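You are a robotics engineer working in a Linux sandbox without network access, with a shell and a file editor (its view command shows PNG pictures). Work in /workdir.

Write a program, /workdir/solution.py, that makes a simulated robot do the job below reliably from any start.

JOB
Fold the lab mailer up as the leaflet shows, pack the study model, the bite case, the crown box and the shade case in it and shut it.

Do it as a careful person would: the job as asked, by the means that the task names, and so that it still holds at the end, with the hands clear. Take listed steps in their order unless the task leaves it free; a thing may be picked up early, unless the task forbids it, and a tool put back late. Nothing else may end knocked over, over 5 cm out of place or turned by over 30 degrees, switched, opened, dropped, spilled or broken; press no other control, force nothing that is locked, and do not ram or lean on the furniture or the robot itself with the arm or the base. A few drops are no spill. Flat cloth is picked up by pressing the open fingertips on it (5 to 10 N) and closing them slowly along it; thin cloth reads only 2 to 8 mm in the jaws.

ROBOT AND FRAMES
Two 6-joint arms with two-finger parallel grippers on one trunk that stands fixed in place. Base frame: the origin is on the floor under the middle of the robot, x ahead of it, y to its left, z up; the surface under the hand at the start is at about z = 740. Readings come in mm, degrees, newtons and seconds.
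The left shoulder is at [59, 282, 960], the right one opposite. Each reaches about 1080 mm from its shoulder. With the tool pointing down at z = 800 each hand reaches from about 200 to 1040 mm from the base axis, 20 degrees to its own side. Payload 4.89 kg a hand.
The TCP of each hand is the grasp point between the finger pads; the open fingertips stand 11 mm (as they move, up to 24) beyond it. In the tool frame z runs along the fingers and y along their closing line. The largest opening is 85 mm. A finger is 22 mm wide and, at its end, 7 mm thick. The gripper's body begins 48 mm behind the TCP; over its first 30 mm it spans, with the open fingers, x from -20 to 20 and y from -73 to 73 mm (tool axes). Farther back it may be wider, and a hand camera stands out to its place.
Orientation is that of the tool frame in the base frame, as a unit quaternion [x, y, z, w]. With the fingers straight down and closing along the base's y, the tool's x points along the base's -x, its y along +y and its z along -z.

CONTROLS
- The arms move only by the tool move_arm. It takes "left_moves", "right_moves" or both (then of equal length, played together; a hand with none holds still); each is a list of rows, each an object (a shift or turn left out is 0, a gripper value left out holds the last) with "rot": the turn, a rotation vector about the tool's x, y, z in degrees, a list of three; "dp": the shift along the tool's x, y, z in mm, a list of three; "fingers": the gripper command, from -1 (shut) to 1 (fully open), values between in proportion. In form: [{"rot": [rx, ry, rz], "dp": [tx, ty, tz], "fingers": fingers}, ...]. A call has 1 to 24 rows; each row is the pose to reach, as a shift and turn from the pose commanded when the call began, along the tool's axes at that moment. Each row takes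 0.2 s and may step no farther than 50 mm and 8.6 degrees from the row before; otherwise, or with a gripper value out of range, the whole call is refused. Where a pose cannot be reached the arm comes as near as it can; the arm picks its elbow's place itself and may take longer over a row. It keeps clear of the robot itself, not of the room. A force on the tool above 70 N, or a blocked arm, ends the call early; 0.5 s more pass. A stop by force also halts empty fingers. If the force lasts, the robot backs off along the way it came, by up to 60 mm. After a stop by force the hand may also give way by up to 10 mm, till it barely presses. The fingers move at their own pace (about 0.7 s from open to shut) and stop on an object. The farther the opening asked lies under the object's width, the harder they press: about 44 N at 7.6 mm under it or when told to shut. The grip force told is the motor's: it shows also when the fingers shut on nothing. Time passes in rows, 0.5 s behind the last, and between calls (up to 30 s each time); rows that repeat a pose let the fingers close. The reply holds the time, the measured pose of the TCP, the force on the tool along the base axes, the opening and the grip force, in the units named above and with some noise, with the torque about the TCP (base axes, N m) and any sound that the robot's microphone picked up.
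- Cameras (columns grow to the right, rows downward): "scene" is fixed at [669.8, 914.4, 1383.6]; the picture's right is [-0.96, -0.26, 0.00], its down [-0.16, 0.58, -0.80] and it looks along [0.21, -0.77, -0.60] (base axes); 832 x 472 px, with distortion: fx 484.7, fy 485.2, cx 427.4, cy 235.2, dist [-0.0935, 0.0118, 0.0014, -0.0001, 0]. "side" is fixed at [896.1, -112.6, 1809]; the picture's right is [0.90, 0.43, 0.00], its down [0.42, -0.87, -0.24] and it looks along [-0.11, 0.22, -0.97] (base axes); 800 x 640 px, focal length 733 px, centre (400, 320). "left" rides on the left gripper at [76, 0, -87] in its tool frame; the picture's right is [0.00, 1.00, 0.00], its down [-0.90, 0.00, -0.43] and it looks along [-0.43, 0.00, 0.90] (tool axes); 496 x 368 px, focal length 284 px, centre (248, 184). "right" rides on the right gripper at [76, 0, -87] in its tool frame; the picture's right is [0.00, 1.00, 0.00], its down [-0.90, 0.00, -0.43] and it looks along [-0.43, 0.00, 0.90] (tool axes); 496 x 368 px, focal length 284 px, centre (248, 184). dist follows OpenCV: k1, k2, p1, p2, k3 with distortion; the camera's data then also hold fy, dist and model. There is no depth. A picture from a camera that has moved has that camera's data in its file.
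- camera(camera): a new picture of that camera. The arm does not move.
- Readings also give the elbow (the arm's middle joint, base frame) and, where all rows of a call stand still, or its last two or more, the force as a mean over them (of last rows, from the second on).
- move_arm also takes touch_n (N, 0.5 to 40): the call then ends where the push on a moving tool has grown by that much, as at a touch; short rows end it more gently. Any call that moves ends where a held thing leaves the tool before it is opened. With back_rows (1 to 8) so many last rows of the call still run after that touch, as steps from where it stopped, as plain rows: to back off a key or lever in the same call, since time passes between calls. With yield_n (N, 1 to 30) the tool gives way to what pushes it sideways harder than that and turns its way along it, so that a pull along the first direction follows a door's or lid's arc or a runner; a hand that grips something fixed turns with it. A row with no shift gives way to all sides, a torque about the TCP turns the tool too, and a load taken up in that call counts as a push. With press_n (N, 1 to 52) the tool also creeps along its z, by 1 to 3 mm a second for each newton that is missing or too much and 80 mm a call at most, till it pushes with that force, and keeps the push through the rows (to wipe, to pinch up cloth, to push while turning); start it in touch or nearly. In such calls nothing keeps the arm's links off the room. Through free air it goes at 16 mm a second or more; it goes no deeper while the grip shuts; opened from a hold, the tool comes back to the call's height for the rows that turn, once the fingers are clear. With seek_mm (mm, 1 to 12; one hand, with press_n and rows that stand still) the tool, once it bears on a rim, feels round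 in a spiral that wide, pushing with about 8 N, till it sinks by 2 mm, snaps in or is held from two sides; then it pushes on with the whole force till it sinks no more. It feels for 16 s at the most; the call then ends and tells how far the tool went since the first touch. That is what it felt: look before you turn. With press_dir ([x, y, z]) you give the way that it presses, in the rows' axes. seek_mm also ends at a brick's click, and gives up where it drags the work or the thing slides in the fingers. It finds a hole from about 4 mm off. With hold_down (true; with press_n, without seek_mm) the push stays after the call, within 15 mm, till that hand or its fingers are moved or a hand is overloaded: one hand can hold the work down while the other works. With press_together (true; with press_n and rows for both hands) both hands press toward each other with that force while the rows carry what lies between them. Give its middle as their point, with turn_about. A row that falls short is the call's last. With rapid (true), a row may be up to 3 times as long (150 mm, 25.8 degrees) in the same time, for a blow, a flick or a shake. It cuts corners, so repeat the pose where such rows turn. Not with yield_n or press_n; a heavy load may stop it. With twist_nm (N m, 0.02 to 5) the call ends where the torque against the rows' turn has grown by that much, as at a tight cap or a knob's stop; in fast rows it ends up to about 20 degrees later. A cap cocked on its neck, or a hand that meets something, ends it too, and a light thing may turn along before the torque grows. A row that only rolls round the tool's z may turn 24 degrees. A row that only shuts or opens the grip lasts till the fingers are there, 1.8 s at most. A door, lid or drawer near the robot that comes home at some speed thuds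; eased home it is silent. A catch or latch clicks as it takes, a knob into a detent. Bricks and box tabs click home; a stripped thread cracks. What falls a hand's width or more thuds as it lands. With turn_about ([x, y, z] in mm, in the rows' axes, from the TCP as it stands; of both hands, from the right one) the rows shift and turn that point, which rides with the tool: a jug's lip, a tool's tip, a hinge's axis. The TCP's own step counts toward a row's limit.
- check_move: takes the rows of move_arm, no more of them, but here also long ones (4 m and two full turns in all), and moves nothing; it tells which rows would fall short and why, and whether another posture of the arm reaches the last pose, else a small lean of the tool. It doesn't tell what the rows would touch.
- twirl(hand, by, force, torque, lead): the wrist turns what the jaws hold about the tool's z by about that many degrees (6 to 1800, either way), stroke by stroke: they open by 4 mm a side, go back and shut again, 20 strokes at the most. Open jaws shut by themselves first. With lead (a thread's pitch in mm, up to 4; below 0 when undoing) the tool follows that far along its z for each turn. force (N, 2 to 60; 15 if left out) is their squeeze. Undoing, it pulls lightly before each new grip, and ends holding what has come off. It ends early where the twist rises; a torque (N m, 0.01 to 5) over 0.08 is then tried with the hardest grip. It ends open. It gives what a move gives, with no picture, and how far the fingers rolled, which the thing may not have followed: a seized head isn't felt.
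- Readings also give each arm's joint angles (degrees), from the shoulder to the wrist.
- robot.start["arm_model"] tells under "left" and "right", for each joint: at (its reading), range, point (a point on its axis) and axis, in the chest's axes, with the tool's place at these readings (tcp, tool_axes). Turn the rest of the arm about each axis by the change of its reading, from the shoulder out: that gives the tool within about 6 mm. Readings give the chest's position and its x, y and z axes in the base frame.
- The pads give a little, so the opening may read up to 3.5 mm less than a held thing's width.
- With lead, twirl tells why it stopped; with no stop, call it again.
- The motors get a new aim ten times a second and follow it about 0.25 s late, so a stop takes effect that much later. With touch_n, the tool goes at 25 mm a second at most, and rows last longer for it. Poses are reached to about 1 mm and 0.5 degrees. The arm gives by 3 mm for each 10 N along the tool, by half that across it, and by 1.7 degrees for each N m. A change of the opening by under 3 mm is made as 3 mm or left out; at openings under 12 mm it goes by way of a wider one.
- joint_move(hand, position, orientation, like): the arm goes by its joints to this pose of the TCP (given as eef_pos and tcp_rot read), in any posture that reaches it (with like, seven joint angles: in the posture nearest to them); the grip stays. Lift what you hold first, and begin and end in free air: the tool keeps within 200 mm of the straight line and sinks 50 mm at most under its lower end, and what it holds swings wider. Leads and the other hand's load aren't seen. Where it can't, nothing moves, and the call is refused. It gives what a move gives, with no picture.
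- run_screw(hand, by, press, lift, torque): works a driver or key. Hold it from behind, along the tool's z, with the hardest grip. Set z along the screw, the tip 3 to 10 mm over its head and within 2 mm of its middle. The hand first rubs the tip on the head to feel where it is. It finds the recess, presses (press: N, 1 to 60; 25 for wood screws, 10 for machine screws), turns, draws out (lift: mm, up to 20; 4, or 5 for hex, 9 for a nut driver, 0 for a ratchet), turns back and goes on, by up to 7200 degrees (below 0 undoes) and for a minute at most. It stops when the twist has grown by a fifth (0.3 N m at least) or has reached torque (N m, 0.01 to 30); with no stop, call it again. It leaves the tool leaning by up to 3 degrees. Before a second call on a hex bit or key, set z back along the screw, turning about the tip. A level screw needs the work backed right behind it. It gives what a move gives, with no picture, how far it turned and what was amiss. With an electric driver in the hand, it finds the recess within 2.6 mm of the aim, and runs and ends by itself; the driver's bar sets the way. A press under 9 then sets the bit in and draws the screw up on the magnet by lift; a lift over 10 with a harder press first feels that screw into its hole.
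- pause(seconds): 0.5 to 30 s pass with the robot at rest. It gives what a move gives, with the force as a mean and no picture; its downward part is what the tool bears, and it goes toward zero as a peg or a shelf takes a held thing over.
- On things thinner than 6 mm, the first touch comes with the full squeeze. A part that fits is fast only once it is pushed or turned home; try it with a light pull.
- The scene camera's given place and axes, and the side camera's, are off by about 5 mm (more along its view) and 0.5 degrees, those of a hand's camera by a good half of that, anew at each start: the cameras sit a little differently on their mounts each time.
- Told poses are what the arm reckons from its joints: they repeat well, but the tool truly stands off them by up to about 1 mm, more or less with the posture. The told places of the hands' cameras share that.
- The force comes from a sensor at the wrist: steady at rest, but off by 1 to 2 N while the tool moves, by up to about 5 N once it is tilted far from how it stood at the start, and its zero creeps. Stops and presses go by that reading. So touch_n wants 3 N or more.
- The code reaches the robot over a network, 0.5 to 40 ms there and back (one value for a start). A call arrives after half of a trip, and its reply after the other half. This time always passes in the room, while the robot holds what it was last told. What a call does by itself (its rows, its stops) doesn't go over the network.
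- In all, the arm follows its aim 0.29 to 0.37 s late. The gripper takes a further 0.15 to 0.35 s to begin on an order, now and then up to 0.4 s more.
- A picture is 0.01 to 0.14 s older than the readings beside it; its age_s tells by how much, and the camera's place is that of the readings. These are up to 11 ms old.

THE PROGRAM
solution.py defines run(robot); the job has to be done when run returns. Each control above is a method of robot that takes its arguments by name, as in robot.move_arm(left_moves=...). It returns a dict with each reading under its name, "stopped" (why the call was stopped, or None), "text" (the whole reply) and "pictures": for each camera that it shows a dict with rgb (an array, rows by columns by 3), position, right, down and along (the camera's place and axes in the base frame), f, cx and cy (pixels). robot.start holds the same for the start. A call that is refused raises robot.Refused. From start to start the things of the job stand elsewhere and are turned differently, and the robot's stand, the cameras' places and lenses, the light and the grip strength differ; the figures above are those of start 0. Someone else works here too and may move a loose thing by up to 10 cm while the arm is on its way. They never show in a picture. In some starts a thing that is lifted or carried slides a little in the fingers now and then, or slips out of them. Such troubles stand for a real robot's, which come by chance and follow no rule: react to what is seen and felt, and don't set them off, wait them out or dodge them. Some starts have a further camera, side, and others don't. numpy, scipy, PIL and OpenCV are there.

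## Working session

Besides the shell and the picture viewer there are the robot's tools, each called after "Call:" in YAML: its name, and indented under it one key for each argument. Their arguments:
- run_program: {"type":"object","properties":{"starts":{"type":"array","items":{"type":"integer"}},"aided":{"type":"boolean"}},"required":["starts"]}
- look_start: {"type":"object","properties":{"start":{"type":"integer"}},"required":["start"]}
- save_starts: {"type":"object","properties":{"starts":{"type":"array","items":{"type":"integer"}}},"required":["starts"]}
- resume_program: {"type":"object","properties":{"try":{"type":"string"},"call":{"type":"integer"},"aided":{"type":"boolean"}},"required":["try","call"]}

Start 0 reads:
time: 0.0
left_eef_pos: [659.5, 279.3, 1039.5]
left_tcp_rot: [0.001, 1.0, 0.0, 0.0]
left_force: [-0.1, -0.1, -0.2]
left_moment: [0.01, 0.0, 0.01]
left_grip_width: 85.2
left_grasp_force: 0.0
left_joint angles: [0.6, 16.2, 0.0, 86.5, 102.7, 90.0, 0.6]
left_elbow: [178.9, 412.0, 1368.0]
right_eef_pos: [617.6, -292.5, 1017.9]
right_tcp_rot: [0.001, 1.0, 0.0, 0.001]
right_force: [-0.2, -0.1, 0.2]
right_moment: [0.01, -0.02, 0.0]
right_grip_width: 85.2
right_grasp_force: 0.1
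right_joint angles: [-0.6, 11.1, 0.0, 96.3, 107.5, 90.0, -0.6]
right_elbow: [142.1, -414.1, 1377.0]
chest position: [-0.1, -0.0, 960.1]
chest axes: [[1.0, -0.0004, 0.0], [0.0004, 1.0, 0.0], [0.0, 0.0, 1.0]]
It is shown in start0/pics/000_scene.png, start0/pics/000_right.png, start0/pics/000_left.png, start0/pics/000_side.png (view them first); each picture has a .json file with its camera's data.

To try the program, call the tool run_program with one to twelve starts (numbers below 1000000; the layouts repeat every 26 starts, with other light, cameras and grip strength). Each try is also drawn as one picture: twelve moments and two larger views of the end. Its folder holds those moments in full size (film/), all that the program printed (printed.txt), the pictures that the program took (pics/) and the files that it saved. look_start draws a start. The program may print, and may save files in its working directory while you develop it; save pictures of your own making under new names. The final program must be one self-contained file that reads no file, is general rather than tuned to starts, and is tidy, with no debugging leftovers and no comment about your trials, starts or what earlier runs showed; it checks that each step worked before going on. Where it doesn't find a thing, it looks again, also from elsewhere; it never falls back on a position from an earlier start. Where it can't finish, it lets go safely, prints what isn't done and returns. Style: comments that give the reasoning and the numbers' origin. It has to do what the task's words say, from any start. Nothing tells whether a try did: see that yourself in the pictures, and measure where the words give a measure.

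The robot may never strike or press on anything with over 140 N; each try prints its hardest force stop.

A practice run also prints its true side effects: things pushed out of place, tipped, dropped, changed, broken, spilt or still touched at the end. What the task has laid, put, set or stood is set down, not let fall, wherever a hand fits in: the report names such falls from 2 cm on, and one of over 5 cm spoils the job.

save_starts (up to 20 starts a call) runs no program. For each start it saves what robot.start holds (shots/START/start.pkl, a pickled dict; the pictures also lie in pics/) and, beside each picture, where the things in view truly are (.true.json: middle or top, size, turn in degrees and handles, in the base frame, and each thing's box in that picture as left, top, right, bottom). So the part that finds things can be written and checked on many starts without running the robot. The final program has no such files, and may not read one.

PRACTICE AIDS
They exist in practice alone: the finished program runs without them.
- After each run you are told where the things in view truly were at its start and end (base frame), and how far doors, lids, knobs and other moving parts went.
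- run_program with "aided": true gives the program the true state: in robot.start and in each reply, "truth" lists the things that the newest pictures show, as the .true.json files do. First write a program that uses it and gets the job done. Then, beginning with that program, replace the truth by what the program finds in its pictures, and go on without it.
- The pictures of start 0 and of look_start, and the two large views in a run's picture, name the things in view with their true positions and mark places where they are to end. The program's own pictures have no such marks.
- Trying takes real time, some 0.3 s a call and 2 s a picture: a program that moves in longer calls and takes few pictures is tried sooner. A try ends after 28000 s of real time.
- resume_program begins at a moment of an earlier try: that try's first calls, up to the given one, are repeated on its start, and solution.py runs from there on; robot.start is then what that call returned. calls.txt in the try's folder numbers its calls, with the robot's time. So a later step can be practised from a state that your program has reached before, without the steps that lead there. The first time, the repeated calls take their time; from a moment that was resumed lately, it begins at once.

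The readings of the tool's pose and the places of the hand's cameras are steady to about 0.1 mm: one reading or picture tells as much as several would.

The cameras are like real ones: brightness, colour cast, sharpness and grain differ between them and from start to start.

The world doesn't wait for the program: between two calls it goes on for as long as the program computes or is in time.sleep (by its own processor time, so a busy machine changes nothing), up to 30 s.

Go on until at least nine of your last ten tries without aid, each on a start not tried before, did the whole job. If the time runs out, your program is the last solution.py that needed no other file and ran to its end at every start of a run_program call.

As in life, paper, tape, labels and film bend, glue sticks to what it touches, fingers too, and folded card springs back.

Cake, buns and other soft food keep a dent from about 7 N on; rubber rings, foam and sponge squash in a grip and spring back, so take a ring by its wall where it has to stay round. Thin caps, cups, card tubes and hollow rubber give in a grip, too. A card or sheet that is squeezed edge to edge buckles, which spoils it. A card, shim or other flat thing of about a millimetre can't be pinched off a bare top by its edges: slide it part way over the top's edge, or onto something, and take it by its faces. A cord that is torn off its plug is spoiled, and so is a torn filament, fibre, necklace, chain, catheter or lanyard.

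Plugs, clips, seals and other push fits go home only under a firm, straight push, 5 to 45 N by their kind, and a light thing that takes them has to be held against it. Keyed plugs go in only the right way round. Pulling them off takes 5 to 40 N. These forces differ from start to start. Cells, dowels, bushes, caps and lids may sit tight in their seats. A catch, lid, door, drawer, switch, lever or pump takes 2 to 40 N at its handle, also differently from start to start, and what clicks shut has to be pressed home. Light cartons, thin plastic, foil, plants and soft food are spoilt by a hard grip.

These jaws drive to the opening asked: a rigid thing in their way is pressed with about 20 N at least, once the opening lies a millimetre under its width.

```bash
cd /workdir; ls -laR . | head -60; nproc; free -g; python3 -c "import sys; print(sys.version)"; for f in start0/pics/*.json; do echo $f; cat $f; echo; done
```

```text
.:
total 16
drwxr-xr-x  4 agent agent 4096 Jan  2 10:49 .
drwxr-xr-x 22 root  root  4096 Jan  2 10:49 ..
drwxr-xr-x  2 agent agent 4096 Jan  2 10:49 pics
drwxr-xr-x  3 agent agent 4096 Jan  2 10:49 start0

./pics:
total 8
drwxr-xr-x 2 agent agent 4096 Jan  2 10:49 .
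drwxr-xr-x 4 agent agent 4096 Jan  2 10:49 ..

./start0:
total 12
drwxr-xr-x 3 agent agent 4096 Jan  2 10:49 .
drwxr-xr-x 4 agent agent 4096 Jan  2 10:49 ..
drwxr-xr-x 2 agent agent 4096 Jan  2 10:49 pics

./start0/pics:
total 1792
drwxr-xr-x 2 agent agent   4096 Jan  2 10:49 .
drwxr-xr-x 3 agent agent   4096 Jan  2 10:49 ..
-rw-r--r-- 1 agent agent    194 Jan  1  1970 000_left.json
-rw-r--r-- 1 agent agent 258372 Jan  1  1970 000_left.png
-rw-r--r-- 1 agent agent    195 Jan  1  1970 000_right.json
-rw-r--r-- 1 agent agent 209813 Jan  1  1970 000_right.png
-rw-r--r-- 1 agent agent    276 Jan  1  1970 000_scene.json
-rw-r--r-- 1 agent agent 553741 Jan  1  1970 000_scene.png
-rw-r--r-- 1 agent agent    196 Jan  1  1970 000_side.json
-rw-r--r-- 1 agent agent 776533 Jan  1  1970 000_side.png
2
               total        used        free      shared  buff/cache   available
Mem:               3           0           3           0           0           3
Swap:              0           0           0
3.13.15 (main, Aug  5 2026, 12:25:43) [GCC 15.3.0]
start0/pics/000_left.json
{"position": [582.8, 279.9, 1126.9], "right": [0.0015, 1.0, 0.0002], "down": [0.9026, -0.0015, 0.4303], "along": [0.4303, -0.0005, -0.9026], "f": 283.8, "cx": 248.0, "cy": 184.0, "age_s": 0.087}
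start0/pics/000_right.json
{"position": [540.7, -293.0, 1103.7], "right": [0.0022, 1.0, -0.0001], "down": [0.9019, -0.002, 0.4319], "along": [0.4319, -0.0011, -0.9019], "f": 283.8, "cx": 248.0, "cy": 184.0, "age_s": 0.083}
start0/pics/000_scene.json
{"position": [669.8, 914.4, 1383.6], "right": [-0.9644, -0.2643, 0.0], "down": [-0.1587, 0.5788, -0.7999], "along": [0.2114, -0.7714, -0.6002], "f": 484.7, "cx": 427.4, "cy": 235.2, "fy": 485.2, "dist": [-0.0935, 0.0118, 0.0014, -0.0001, 0], "model": "radial", "age_s": 0.072}
start0/pics/000_side.json
{"position": [896.1, -112.6, 1809.0], "right": [0.9021, 0.4316, 0.0], "down": [0.4184, -0.8746, -0.2449], "along": [-0.1057, 0.2209, -0.9696], "f": 733.4, "cx": 400.0, "cy": 320.0, "age_s": 0.083}
```

View /workdir/start0/pics/000_scene.png

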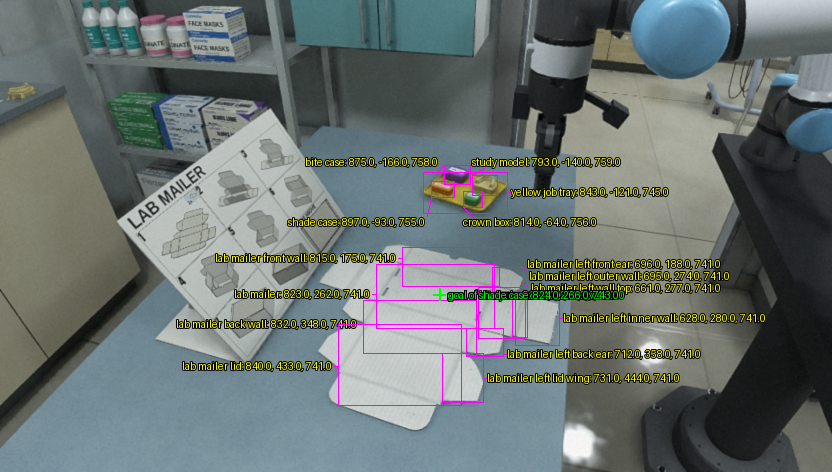

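View /workdir/start0/pics/000_side.png

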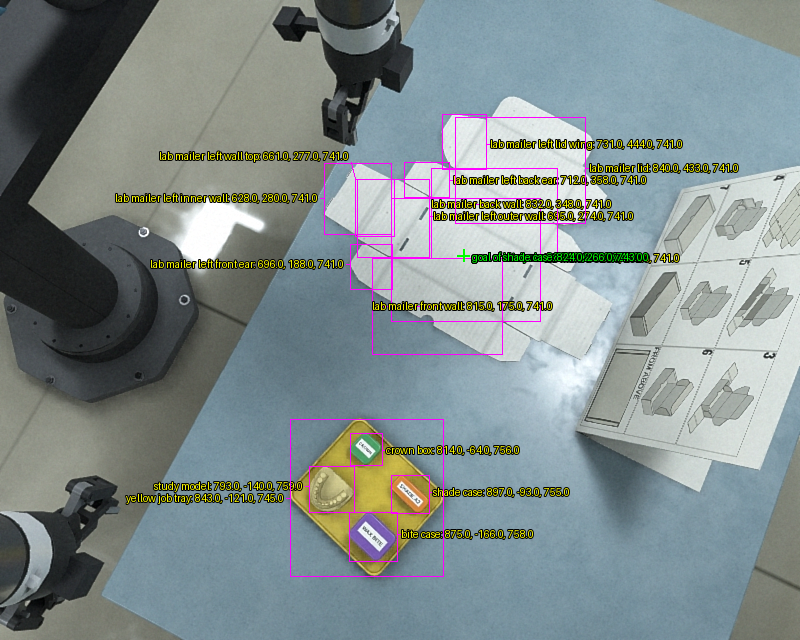

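View /workdir/start0/pics/000_left.png

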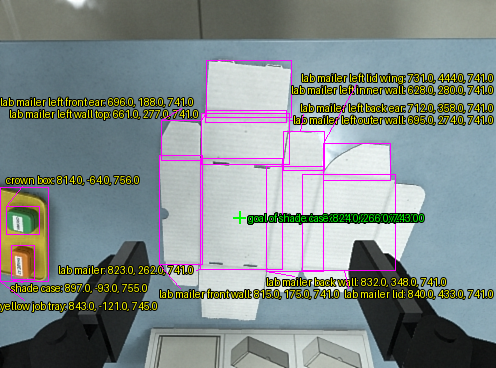

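View /workdir/start0/pics/000_right.png

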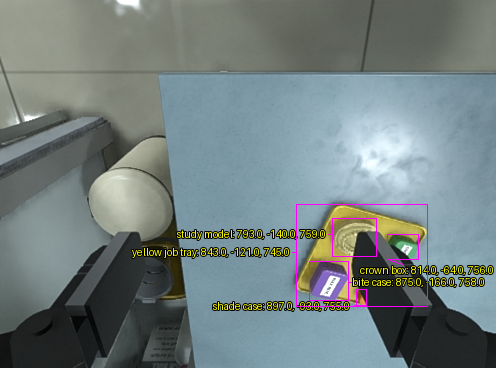

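Call:
save_starts:
  starts: [0,1,2,3,4,5,6,7,8,9,10,11,12]

```text
shots/0: start.pkl, pics/000_scene.true.json, pics/000_right.true.json, pics/000_left.true.json, pics/000_side.true.json
shots/1: start.pkl, pics/000_scene.true.json, pics/000_right.true.json, pics/000_left.true.json, pics/000_side.true.json
shots/2: start.pkl, pics/000_scene.true.json, pics/000_right.true.json, pics/000_left.true.json, pics/000_side.true.json
shots/3: start.pkl, pics/000_scene.true.json, pics/000_right.true.json, pics/000_left.true.json, pics/000_side.true.json
shots/4: start.pkl, pics/000_scene.true.json, pics/000_right.true.json, pics/000_left.true.json, pics/000_side.true.json
shots/5: start.pkl, pics/000_scene.true.json, pics/000_right.true.json, pics/000_left.true.json, pics/000_side.true.json
shots/6: start.pkl, pics/000_scene.true.json, pics/000_right.true.json, pics/000_left.true.json, pics/000_side.true.json
shots/7: start.pkl, pics/000_scene.true.json, pics/000_right.true.json, pics/000_left.true.json, pics/000_side.true.json
shots/8: start.pkl, pics/000_scene.true.json, pics/000_right.true.json, pics/000_left.true.json, pics/000_side.true.json
shots/9: start.pkl, pics/000_scene.true.json, pics/000_right.true.json, pics/000_left.true.json, pics/000_side.true.json
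shots/10: start.pkl, pics/000_scene.true.json, pics/000_right.true.json, pics/000_left.true.json, pics/000_side.true.json
shots/11: start.pkl, pics/000_scene.true.json, pics/000_right.true.json, pics/000_left.true.json, pics/000_side.true.json
shots/12: start.pkl, pics/000_scene.true.json, pics/000_right.true.json, pics/000_left.true.json, pics/000_side.true.json
```

```bash
cd /workdir; ls shots/0 shots/0/pics; cat shots/0/pics/000_side.true.json; echo; python3 -c "
import pickle,pprint
s=pickle.load(open('shots/0/start.pkl','rb'))
for k,v in s.items():
    if k=='pictures':
        for c,p in v.items(): print(c,{a:(b if a!='rgb' else b.shape) for a,b in p.items()})
    else: print(k); pprint.pprint(v,width=200)
"; pip list 2>/dev/null
```

```text
shots/0:
pics
start.pkl

shots/0/pics:
000_left.json
000_left.png
000_left.true.json
000_right.json
000_right.png
000_right.true.json
000_scene.json
000_scene.png
000_scene.true.json
000_side.json
000_side.png
000_side.true.json
{"time_s": 0.0, "things": [{"name": "lab mailer", "centre": [823.0, 262.0, 741.0], "size": [196.0, 113.0, 3.0], "yaw": -5.0, "tilt": 0, "foot_top_z": [740.0, 743.0], "box": [391, 198, 540, 321]}, {"name": "study model", "centre": [793.0, -140.0, 759.0], "size": [58.0, 52.0, 26.0], "yaw": -17.0, "tilt": 0, "foot_top_z": [746.0, 772.0], "box": [309, 466, 354, 512]}, {"name": "lab mailer inside", "top": [824.0, 266.0, 743.0], "size": [152.0, 86.0], "yaw": -5.0}, {"name": "bite case", "centre": [875.0, -166.0, 758.0], "size": [56.0, 44.0, 24.0], "yaw": -17.0, "tilt": 0, "foot_top_z": [746.0, 770.0], "box": [349, 512, 397, 561]}, {"name": "crown box", "centre": [814.0, -64.0, 756.0], "size": [36.0, 36.0, 20.0], "yaw": -17.0, "tilt": 0, "foot_top_z": [746.0, 766.0], "box": [350, 433, 382, 465]}, {"name": "shade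 case", "centre": [897.0, -93.0, 755.0], "size": [56.0, 26.0, 18.0], "yaw": -17.0, "tilt": 0, "foot_top_z": [746.0, 764.0], "box": [391, 475, 429, 513]}, {"name": "lab mailer left wall top", "centre": [661.0, 277.0, 741.0], "moves": "turns", "axis": [0.09, 1.0, 0.0], "pivot": [665.0, 276.0, 741.0], "now": 0.0, "shut_open": [90.0, 0.0], "box": [355, 179, 394, 236]}, {"name": "lab mailer left inner wall", "centre": [628.0, 280.0, 741.0], "handles": [[606.0, 282.0, 741.0]], "moves": "turns", "axis": [0.09, 1.0, 0.0], "pivot": [658.0, 277.0, 741.0], "now": 0.0, "shut_open": [90.0, 0.0], "box": [324, 163, 391, 234]}, {"name": "lab mailer left outer wall", "centre": [695.0, 274.0, 741.0], "moves": "turns", "axis": [0.09, 1.0, 0.0], "pivot": [726.0, 271.0, 741.0], "now": -0.0, "shut_open": [90.0, 0.0], "box": [357, 179, 429, 257]}, {"name": "lab mailer left back ear", "centre": [712.0, 358.0, 741.0], "handles": [[692.0, 356.0, 741.0]], "moves": "turns", "axis": [0.09, 1.0, 0.0], "pivot": [737.0, 358.0, 741.0], "now": 0.0, "shut_open": [90.0, 0.0], "box": [404, 162, 449, 197]}, {"name": "lab mailer left front ear", "centre": [696.0, 188.0, 741.0], "handles": [[677.0, 193.0, 741.0]], "moves": "turns", "axis": [0.09, 1.0, 0.0], "pivot": [721.0, 183.0, 741.0], "now": -0.0, "shut_open": [90.0, 0.0], "box": [350, 244, 392, 289]}, {"name": "lab mailer left lid wing", "centre": [731.0, 444.0, 741.0], "handles": [[710.0, 458.0, 741.0]], "moves": "turns", "axis": [0.09, 1.0, 0.0], "pivot": [753.0, 440.0, 741.0], "now": 0.0, "shut_open": [90.0, 0.0], "box": [442, 114, 486, 169]}, {"name": "lab mailer back wall", "centre": [832.0, 348.0, 741.0], "moves": "turns", "axis": [1.0, -0.09, 0.0], "pivot": [829.0, 318.0, 741.0], "now": -0.0, "shut_open": [90.0, 0.0], "box": [431, 168, 557, 258]},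 {"name": "lab mailer front wall", "centre": [815.0, 175.0, 741.0], "moves": "turns", "axis": [-1.0, 0.09, 0.0], "pivot": [818.0, 205.0, 741.0], "now": 0.0, "shut_open": [90.0, 0.0], "box": [372, 258, 502, 354]}, {"name": "lab mailer lid", "centre": [840.0, 433.0, 741.0], "moves": "turns", "axis": [1.0, -0.09, 0.0], "pivot": [834.0, 379.0, 741.0], "now": -0.0, "shut_open": [90.0, 0.0], "box": [455, 117, 585, 223]}, {"name": "yellow job tray", "centre": [843.0, -121.0, 745.0], "size": [170.0, 150.0, 11.0], "yaw": -17.0, "tilt": 0, "foot_top_z": [740.0, 751.0], "box": [290, 419, 443, 576]}]}
stopped
None
text
('time: 0.0\n'
 'left_eef_pos: [659.5, 279.3, 1039.5]\n'
 'left_tcp_rot: [0.001, 1.0, 0.0, 0.0]\n'
 'left_force: [-0.1, -0.1, -0.2]\n'
 'left_moment: [0.01, 0.0, 0.01]\n'
 'left_grip_width: 85.2\n'
 'left_grasp_force: 0.0\n'
 'left_joint angles: [0.6, 16.2, 0.0, 86.5, 102.7, 90.0, 0.6]\n'
 'left_elbow: [178.9, 412.0, 1368.0]\n'
 'right_eef_pos: [617.6, -292.5, 1017.9]\n'
 'right_tcp_rot: [0.001, 1.0, 0.0, 0.001]\n'
 'right_force: [-0.2, -0.1, 0.2]\n'
 'right_moment: [0.01, -0.02, 0.0]\n'
 'right_grip_width: 85.2\n'
 'right_grasp_force: 0.1\n'
 'right_joint angles: [-0.6, 11.1, 0.0, 96.3, 107.5, 90.0, -0.6]\n'
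 'right_elbow: [142.1, -414.1, 1377.0]\n'
 'chest position: [-0.1, -0.0, 960.1]\n'
 'chest axes: [[1.0, -0.0004, 0.0], [0.0004, 1.0, 0.0], [0.0, 0.0, 1.0]]')
time
0.0
left_eef_pos
[659.5, 279.3, 1039.5]
left_tcp_rot
[0.001, 1.0, 0.0, 0.0]
left_force
[-0.1, -0.1, -0.2]
left_moment
[0.01, 0.0, 0.01]
left_grip_width
85.2
left_grasp_force
0.0
left_joint angles
[0.6, 16.2, 0.0, 86.5, 102.7, 90.0, 0.6]
left_elbow
[178.9, 412.0, 1368.0]
right_eef_pos
[617.6, -292.5, 1017.9]
right_tcp_rot
[0.001, 1.0, 0.0, 0.001]
right_force
[-0.2, -0.1, 0.2]
right_moment
[0.01, -0.02, 0.0]
right_grip_width
85.2
right_grasp_force
0.1
right_joint angles
[-0.6, 11.1, 0.0, 96.3, 107.5, 90.0, -0.6]
right_elbow
[142.1, -414.1, 1377.0]
chest position
[-0.1, -0.0, 960.1]
chest axes
[[1.0, -0.0004, 0.0], [0.0004, 1.0, 0.0], [0.0, 0.0, 1.0]]
scene {'position': array([ 669.8,  914.4, 1383.6]), 'right': array([-0.9644, -0.2643,  0.    ]), 'down': array([-0.1587,  0.5788, -0.7999]), 'along': array([ 0.2114, -0.7714, -0.6002]), 'f': 484.7, 'cx': 427.4, 'cy': 235.2, 'fy': 485.2, 'dist': array([-0.0935,  0.0118,  0.0014, -0.0001,  0.    ]), 'model': 'radial', 'age_s': 0.072, 'rgb': (472, 832, 3)}
right {'position': array([ 540.7, -293. , 1103.7]), 'right': array([ 2.2e-03,  1.0e+00, -1.0e-04]), 'down': array([ 0.9019, -0.002 ,  0.4319]), 'along': array([ 0.4319, -0.0011, -0.9019]), 'f': 283.8, 'cx': 248.0, 'cy': 184.0, 'age_s': 0.083, 'rgb': (368, 496, 3)}
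left {'position': array([ 582.8,  279.9, 1126.9]), 'right': array([1.5e-03, 1.0e+00, 2.0e-04]), 'down': array([ 0.9026, -0.0015,  0.4303]), 'along': array([ 4.303e-01, -5.000e-04, -9.026e-01]), 'f': 283.8, 'cx': 248.0, 'cy': 184.0, 'age_s': 0.087, 'rgb': (368, 496, 3)}
side {'position': array([ 896.1, -112.6, 1809. ]), 'right': array([0.9021, 0.4316, 0.    ]), 'down': array([ 0.4184, -0.8746, -0.2449]), 'along': array([-0.1057,  0.2209, -0.9696]), 'f': 733.4, 'cx': 400.0, 'cy': 320.0, 'age_s': 0.083, 'rgb': (640, 800, 3)}
arm_model
{'left': {'at': [0.61, 16.2, 0.01, 86.55, 102.71, 89.98, 0.57],
          'axis': [[0.0, 0.0, -1.0], [0.0106, 0.9999, 0.0], [0.0, 0.0, 0.0], [0.0106, 0.9999, 0.0], [-0.0106, -0.9999, 0.0], [0.9999, -0.0106, -0.0006], [0.0006, 0.0003, 1.0]],
          'point': [[60.0, 420.0, 0.0], [58.5, 282.0, 0.0], [58.5, 282.0, 0.0], [178.5, 411.7, 408.1], [560.8, 407.7, 321.6], [559.5, 280.7, 321.6], [659.4, 279.6, 221.6]],
          'range': [[-170.0, 170.0], [-95.0, 112.0], [0.0, 0.0], [2.0, 164.0], [-66.0, 273.0], [-170.0, 170.0], [-175.0, 175.0]],
          'slides': [False, False, False, False, False, False, False],
          'tcp': [659.3, 279.6, 79.5],
          'tool_axes': [[-1.0, 0.0006, 0.0006], [0.0006, 1.0, -0.0003], [-0.0006, -0.0003, -1.0]]},
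 'right': {'at': [-0.63, 11.1, 0.0, 96.29, 107.46, 90.05, -0.58],
           'axis': [[0.0, 0.0, 1.0], [0.0111, 0.9999, 0.0], [0.0, 0.0, 0.0], [0.0111, 0.9999, 0.0], [-0.0111, -0.9999, 0.0], [-0.9999, 0.0111, -0.0013], [0.0013, -0.0008, -1.0]],
           'point': [[60.0, -420.0, 0.0], [61.5, -282.0, 0.0], [61.5, -282.0, 0.0], [141.9, -413.9, 417.0], [516.0, -418.0, 299.9], [517.4, -291.1, 299.9], [617.5, -292.2, 200.0]],
           'range': [[-170.0, 170.0], [-95.0, 112.0], [0.0, 0.0], [2.0, 164.0], [-66.0, 273.0], [-170.0, 170.0], [-175.0, 175.0]],
           'slides': [False, False, False, False, False, False, False],
           'tcp': [617.7, -292.4, 58.0],
           'tool_axes': [[-1.0, 0.001, -0.0013], [0.001, 1.0, -0.0008], [0.0013, -0.0008, -1.0]]}}
```

```bash
cd /workdir; python3 -c "
import pickle,json,glob
for i in range(13):
    s=pickle.load(open(f'shots/{i}/start.pkl','rb'))
    th={}
    for f in glob.glob(f'shots/{i}/pics/*.true.json'):
        for t in json.load(open(f))['things']: th[t['name']]=t
    print(i, list(s['pictures']), s['left_eef_pos'], s['right_eef_pos'], s['chest position'])
    for n in ['lab mailer','lab mailer inside','yellow job tray','study model','bite case','crown box','shade case']:
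        t=th.get(n)
        if t: print('    ',n,t.get('centre',t.get('top')),t['size'],t['yaw'])
    print('    ',[n for n in th if n not in ['lab mailer','lab mailer inside','yellow job tray','study model','bite case','crown box','shade case']])
"; python3 -c "
import importlib
for m in ['mujoco','matplotlib','skimage','sklearn','numba','torch','cv2','scipy','numpy']:
    try: print(m, importlib.import_module(m).__version__)
    except Exception as e: print(m,'no')
"
```

```text
0 ['scene', 'right', 'left', 'side'] [659.5, 279.3, 1039.5] [617.6, -292.5, 1017.9] [-0.1, -0.0, 960.1]
     lab mailer [823.0, 262.0, 741.0] [196.0, 113.0, 3.0] -5.0
     lab mailer inside [824.0, 266.0, 743.0] [152.0, 86.0] -5.0
     yellow job tray [843.0, -121.0, 745.0] [170.0, 150.0, 11.0] -17.0
     study model [793.0, -140.0, 759.0] [58.0, 52.0, 26.0] -17.0
     bite case [875.0, -166.0, 758.0] [56.0, 44.0, 24.0] -17.0
     crown box [814.0, -64.0, 756.0] [36.0, 36.0, 20.0] -17.0
     shade case [897.0, -93.0, 755.0] [56.0, 26.0, 18.0] -17.0
     ['lab mailer left wall top', 'lab mailer left inner wall', 'lab mailer left outer wall', 'lab mailer left back ear', 'lab mailer left front ear', 'lab mailer left lid wing', 'lab mailer back wall', 'lab mailer front wall', 'lab mailer lid']
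1 ['scene', 'right', 'left', 'side'] [699.9, 279.1, 1021.2] [557.4, -302.5, 989.6] [0.1, 0.3, 959.9]
     lab mailer [751.0, 136.0, 741.0] [196.0, 113.0, 3.0] -122.0
     lab mailer inside [754.0, 134.0, 743.0] [152.0, 86.0] -122.0
     yellow job tray [832.0, -240.0, 745.0] [170.0, 150.0, 11.0] -90.0
     study model [799.0, -198.0, 759.0] [58.0, 52.0, 26.0] -90.0
     bite case [798.0, -284.0, 758.0] [56.0, 44.0, 24.0] -90.0
     crown box [878.0, -196.0, 756.0] [36.0, 36.0, 20.0] -90.0
     shade case [874.0, -284.0, 755.0] [56.0, 26.0, 18.0] -90.0
     ['lab mailer left front ear', 'lab mailer front wall', 'lab mailer left outer wall', 'lab mailer left wall top', 'lab mailer left inner wall', 'lab mailer left back ear', 'lab mailer right front ear', 'lab mailer back wall', 'lab mailer right outer wall']
2 ['scene', 'right', 'left', 'side'] [627.1, 337.6, 1079.0] [516.8, -216.4, 1039.4] [-0.0, -0.1, 960.1]
     lab mailer [805.0, 176.0, 741.0] [196.0, 113.0, 3.0] 40.0
     lab mailer inside [803.0, 179.0, 743.0] [152.0, 86.0] 40.0
     yellow job tray [733.0, -136.0, 745.0] [170.0, 150.0, 11.0] 120.0
     study model [783.0, -156.0, 759.0] [58.0, 52.0, 26.0] 120.0
     bite case [741.0, -81.0, 758.0] [56.0, 44.0, 24.0] 120.0
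     crown box [716.0, -197.0, 756.0] [36.0, 36.0, 20.0] 120.0
     shade case [675.0, -119.0, 755.0] [56.0, 26.0, 18.0] 120.0
     ['lab mailer tuck flap', 'lab mailer lid', 'lab mailer left lid wing', 'lab mailer back wall', 'lab mailer right lid wing', 'lab mailer left back ear', 'lab mailer right back ear', 'lab mailer left inner wall', 'lab mailer left outer wall']
3 ['scene', 'right', 'left', 'side'] [675.2, 246.1, 1024.5] [567.0, -247.6, 1012.3] [-0.0, 0.0, 959.8]
     lab mailer [766.0, 206.0, 741.0] [196.0, 113.0, 3.0] -100.0
     lab mailer inside [770.0, 206.0, 743.0] [152.0, 86.0] -100.0
     study model [845.0, -141.0, 759.0] [58.0, 52.0, 26.0] 115.0
     bite case [810.0, -62.0, 758.0] [56.0, 44.0, 24.0] 115.0
     crown box [774.0, -175.0, 756.0] [36.0, 36.0, 20.0] 115.0
     shade case [741.0, -94.0, 755.0] [56.0, 26.0, 18.0] 115.0
     ['lab mailer front wall', 'lab mailer left front ear', 'lab mailer left outer wall', 'lab mailer right front ear', 'lab mailer left wall top', 'lab mailer right outer wall', 'lab mailer back wall', 'lab mailer left inner wall', 'lab mailer left back ear', 'lab mailer right wall top']
4 ['scene', 'right', 'left', 'side'] [545.2, 130.6, 1034.4] [606.5, -350.6, 1002.6] [-0.2, -0.0, 960.0]
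     lab mailer [828.0, 140.0, 741.0] [196.0, 113.0, 3.0] 32.0
     lab mailer inside [826.0, 144.0, 743.0] [152.0, 86.0] 32.0
     yellow job tray [709.0, -223.0, 745.0] [170.0, 150.0, 11.0] 67.0
     study model [724.0, -275.0, 759.0] [58.0, 52.0, 26.0] 67.0
     bite case [758.0, -196.0, 758.0] [56.0, 44.0, 24.0] 67.0
     crown box [650.0, -246.0, 756.0] [36.0, 36.0, 20.0] 67.0
     shade case [688.0, -166.0, 755.0] [56.0, 26.0, 18.0] 67.0
     ['lab mailer left back ear', 'lab mailer left lid wing', 'lab mailer left inner wall', 'lab mailer left wall top', 'lab mailer left outer wall', 'lab mailer lid', 'lab mailer back wall', 'lab mailer left front ear', 'lab mailer tuck flap']
5 ['scene', 'right', 'left', 'side'] [529.6, 183.2, 1068.0] [648.8, -253.4, 1078.0] [-0.0, -0.1, 959.8]
     lab mailer [797.0, 173.0, 741.0] [196.0, 113.0, 3.0] 40.0
     lab mailer inside [795.0, 176.0, 743.0] [152.0, 86.0] 40.0
     yellow job tray [750.0, -164.0, 745.0] [170.0, 150.0, 11.0] -29.0
     study model [697.0, -172.0, 759.0] [58.0, 52.0, 26.0] -29.0
     bite case [771.0, -215.0, 758.0] [56.0, 44.0, 24.0] -29.0
     crown box [734.0, -102.0, 756.0] [36.0, 36.0, 20.0] -29.0
     shade case [809.0, -149.0, 755.0] [56.0, 26.0, 18.0] -29.0
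     ['lab mailer left lid wing', 'lab mailer left back ear', 'lab mailer left inner wall', 'lab mailer left wall top', 'lab mailer left outer wall', 'lab mailer lid', 'lab mailer tuck flap', 'lab mailer back wall', 'lab mailer left front ear']
6 ['scene', 'right', 'left', 'side'] [602.1, 245.6, 996.3] [663.9, -268.5, 1005.9] [-0.1, -0.3, 959.9]
     lab mailer [867.0, 160.0, 741.0] [196.0, 113.0, 3.0] 38.0
     lab mailer inside [864.0, 163.0, 743.0] [152.0, 86.0] 38.0
     yellow job tray [747.0, -205.0, 745.0] [170.0, 150.0, 11.0] -167.0
     study model [780.0, -164.0, 759.0] [58.0, 52.0, 26.0] -167.0
     bite case [696.0, -182.0, 758.0] [56.0, 44.0, 24.0] -167.0
     crown box [800.0, -240.0, 756.0] [36.0, 36.0, 20.0] -167.0
     shade case [714.0, -256.0, 755.0] [56.0, 26.0, 18.0] -167.0
     ['lab mailer left lid wing', 'lab mailer left back ear', 'lab mailer tuck flap', 'lab mailer lid', 'lab mailer back wall', 'lab mailer left wall top', 'lab mailer left outer wall', 'lab mailer left inner wall', 'lab mailer right lid wing']
7 ['scene', 'right', 'left', 'side'] [548.2, 298.8, 1080.9] [530.2, -181.7, 982.9] [0.1, 0.1, 959.9]
     lab mailer [847.0, 263.0, 741.0] [196.0, 113.0, 3.0] 55.0
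     lab mailer inside [844.0, 265.0, 743.0] [152.0, 86.0] 55.0
     yellow job tray [805.0, -139.0, 745.0] [170.0, 150.0, 11.0] 138.0
     study model [858.0, -142.0, 759.0] [58.0, 52.0, 26.0] 138.0
     bite case [795.0, -84.0, 758.0] [56.0, 44.0, 24.0] 138.0
     crown box [806.0, -202.0, 756.0] [36.0, 36.0, 20.0] 138.0
     shade case [744.0, -140.0, 755.0] [56.0, 26.0, 18.0] 138.0
     ['lab mailer left lid wing', 'lab mailer tuck flap', 'lab mailer lid', 'lab mailer left back ear', 'lab mailer back wall', 'lab mailer left inner wall', 'lab mailer left outer wall', 'lab mailer left wall top', 'lab mailer right lid wing']
8 ['scene', 'right', 'left', 'side'] [543.7, 135.8, 1068.5] [636.9, -278.7, 1062.6] [0.1, 0.1, 960.0]
     lab mailer [767.0, 160.0, 741.0] [196.0, 113.0, 3.0] -53.0
     lab mailer inside [770.0, 163.0, 743.0] [152.0, 86.0] -53.0
     yellow job tray [717.0, -211.0, 745.0] [170.0, 150.0, 11.0] -28.0
     study model [664.0, -220.0, 759.0] [58.0, 52.0, 26.0] -28.0
     bite case [739.0, -262.0, 758.0] [56.0, 44.0, 24.0] -28.0
     crown box [700.0, -149.0, 756.0] [36.0, 36.0, 20.0] -28.0
     shade case [775.0, -195.0, 755.0] [56.0, 26.0, 18.0] -28.0
     ['lab mailer left front ear', 'lab mailer front wall', 'lab mailer left outer wall', 'lab mailer left wall top', 'lab mailer left inner wall', 'lab mailer right front ear', 'lab mailer left back ear', 'lab mailer back wall']
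9 ['scene', 'right', 'left', 'side'] [620.4, 249.9, 1038.5] [581.5, -226.3, 1026.3] [0.0, -0.0, 960.2]
     lab mailer [733.0, 133.0, 741.0] [196.0, 113.0, 3.0] -49.0
     lab mailer inside [736.0, 136.0, 743.0] [152.0, 86.0] -49.0
     yellow job tray [835.0, -185.0, 745.0] [170.0, 150.0, 11.0] -70.0
     study model [790.0, -157.0, 759.0] [58.0, 52.0, 26.0] -70.0
     bite case [818.0, -238.0, 758.0] [56.0, 44.0, 24.0] -70.0
     crown box [863.0, -128.0, 756.0] [36.0, 36.0, 20.0] -70.0
     shade case [889.0, -213.0, 755.0] [56.0, 26.0, 18.0] -70.0
     ['lab mailer left wall top', 'lab mailer left outer wall', 'lab mailer left inner wall', 'lab mailer left front ear', 'lab mailer left back ear', 'lab mailer front wall', 'lab mailer back wall', 'lab mailer left lid wing', 'lab mailer lid']
10 ['scene', 'right', 'left', 'side'] [663.5, 205.4, 1056.4] [533.1, -173.4, 1027.7] [-0.0, -0.1, 959.8]
     lab mailer [762.0, 183.0, 741.0] [196.0, 113.0, 3.0] -76.0
     lab mailer inside [766.0, 184.0, 743.0] [152.0, 86.0] -76.0
     study model [806.0, -195.0, 759.0] [58.0, 52.0, 26.0] 30.0
     bite case [881.0, -152.0, 758.0] [56.0, 44.0, 24.0] 30.0
     crown box [765.0, -127.0, 756.0] [36.0, 36.0, 20.0] 30.0
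     shade case [843.0, -87.0, 755.0] [56.0, 26.0, 18.0] 30.0
     ['lab mailer front wall', 'lab mailer left front ear', 'lab mailer left outer wall', 'lab mailer left wall top', 'lab mailer right front ear', 'lab mailer left inner wall', 'lab mailer back wall', 'lab mailer left back ear', 'lab mailer right outer wall', 'lab mailer right wall top']
11 ['scene', 'right', 'left', 'side'] [673.6, 350.4, 1011.0] [667.4, -267.0, 1013.4] [-0.1, 0.0, 960.1]
     lab mailer [849.0, 233.0, 741.0] [196.0, 113.0, 3.0] 31.0
     lab mailer inside [846.0, 237.0, 743.0] [152.0, 86.0] 31.0
     yellow job tray [788.0, -130.0, 745.0] [170.0, 150.0, 11.0] -29.0
     study model [735.0, -138.0, 759.0] [58.0, 52.0, 26.0] -29.0
     bite case [810.0, -181.0, 758.0] [56.0, 44.0, 24.0] -29.0
     crown box [772.0, -68.0, 756.0] [36.0, 36.0, 20.0] -29.0
     shade case [847.0, -115.0, 755.0] [56.0, 26.0, 18.0] -29.0
     ['lab mailer left lid wing', 'lab mailer lid', 'lab mailer left back ear', 'lab mailer tuck flap', 'lab mailer back wall', 'lab mailer left outer wall', 'lab mailer right lid wing', 'lab mailer left wall top', 'lab mailer left inner wall']
12 ['scene', 'right', 'left', 'side'] [654.9, 246.8, 988.3] [613.8, -299.6, 1016.6] [-0.1, -0.2, 960.0]
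     lab mailer [811.0, 243.0, 741.0] [196.0, 113.0, 3.0] 32.0
     lab mailer inside [809.0, 246.0, 743.0] [152.0, 86.0] 32.0
     study model [801.0, -205.0, 759.0] [58.0, 52.0, 26.0] 27.0
     bite case [879.0, -167.0, 758.0] [56.0, 44.0, 24.0] 27.0
     crown box [764.0, -135.0, 756.0] [36.0, 36.0, 20.0] 27.0
     shade case [844.0, -99.0, 755.0] [56.0, 26.0, 18.0] 27.0
     ['lab mailer left back ear', 'lab mailer left outer wall', 'lab mailer left lid wing', 'lab mailer left wall top', 'lab mailer left inner wall', 'lab mailer back wall', 'lab mailer lid', 'lab mailer left front ear', 'lab mailer tuck flap', 'lab mailer front wall']
mujoco 3.10.0
matplotlib no
skimage no
sklearn no
numba no
torch no
cv2 4.12.0
scipy 1.16.1
numpy 2.3.5
```

```bash
cd /workdir; mkdir -p v; python3 -c "
import pickle,cv2,numpy as np
ims=[]
for i in range(12):
    s=pickle.load(open(f'shots/{i}/start.pkl','rb'))
    im=s['pictures']['scene']['rgb'][:,:,::-1]
    ims.append(cv2.resize(im,(624,354),interpolation=cv2.INTER_AREA))
cv2.imwrite('v/scenes.png',np.vstack([np.hstack(ims[k*3:k*3+3]) for k in range(4)]))
"
```

```text
(no output)
```

View /workdir/v/scenes.png

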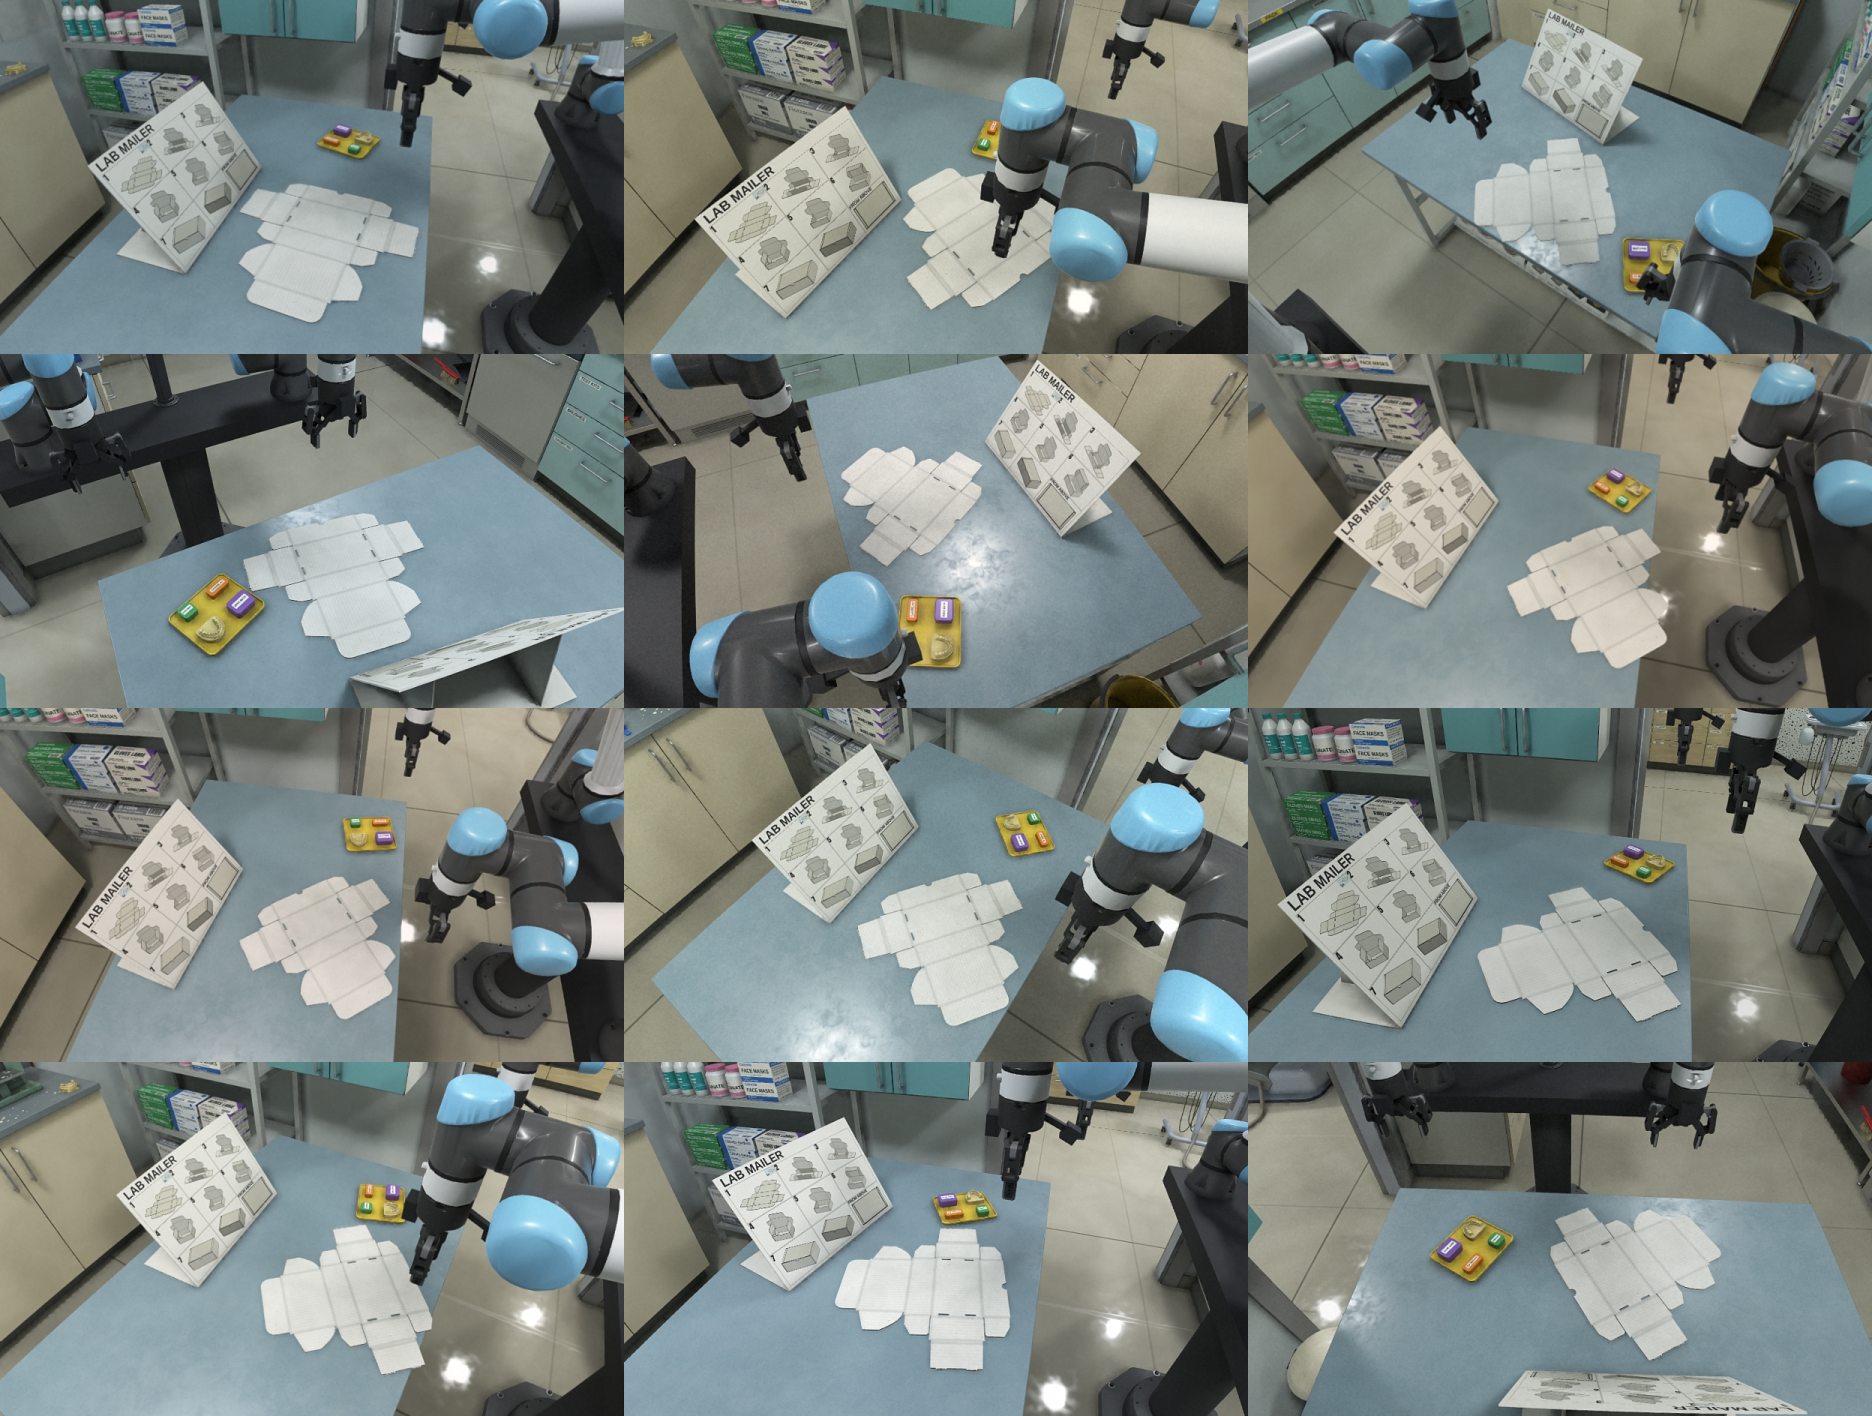

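Call:
save_starts:
  starts: [13,14,15,16,17,18,19,20,21,22,23,24,25]

```text
shots/13: start.pkl, pics/000_scene.true.json, pics/000_right.true.json, pics/000_left.true.json, pics/000_side.true.json
shots/14: start.pkl, pics/000_scene.true.json, pics/000_right.true.json, pics/000_left.true.json, pics/000_side.true.json
shots/15: start.pkl, pics/000_scene.true.json, pics/000_right.true.json, pics/000_left.true.json, pics/000_side.true.json
shots/16: start.pkl, pics/000_scene.true.json, pics/000_right.true.json, pics/000_left.true.json, pics/000_side.true.json
shots/17: start.pkl, pics/000_scene.true.json, pics/000_right.true.json, pics/000_left.true.json, pics/000_side.true.json
shots/18: start.pkl, pics/000_scene.true.json, pics/000_right.true.json, pics/000_left.true.json, pics/000_side.true.json
shots/19: start.pkl, pics/000_scene.true.json, pics/000_right.true.json, pics/000_left.true.json, pics/000_side.true.json
shots/20: start.pkl, pics/000_scene.true.json, pics/000_right.true.json, pics/000_left.true.json, pics/000_side.true.json
shots/21: start.pkl, pics/000_scene.true.json, pics/000_right.true.json, pics/000_left.true.json, pics/000_side.true.json
shots/22: start.pkl, pics/000_scene.true.json, pics/000_right.true.json, pics/000_left.true.json, pics/000_side.true.json
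shots/23: start.pkl, pics/000_scene.true.json, pics/000_right.true.json, pics/000_left.true.json, pics/000_side.true.json
shots/24: start.pkl, pics/000_scene.true.json, pics/000_right.true.json, pics/000_left.true.json, pics/000_side.true.json
shots/25: start.pkl, pics/000_scene.true.json, pics/000_right.true.json, pics/000_left.true.json, pics/000_side.true.json
```

```bash
cd /workdir; python3 -c "
import pickle,cv2,numpy as np
s=pickle.load(open(f'shots/0/start.pkl','rb'))
im=s['pictures']['scene']['rgb'][:,:,::-1]
cv2.imwrite('v/a.png',cv2.resize(im[90:380,100:370],None,fx=4,fy=4,interpolation=cv2.INTER_CUBIC))
im=s['pictures']['side']['rgb'][:,:,::-1]
cv2.imwrite('v/b.png',cv2.resize(im[80:380,310:630],None,fx=4,fy=4,interpolation=cv2.INTER_CUBIC))
"
```

```text
(no output)
```

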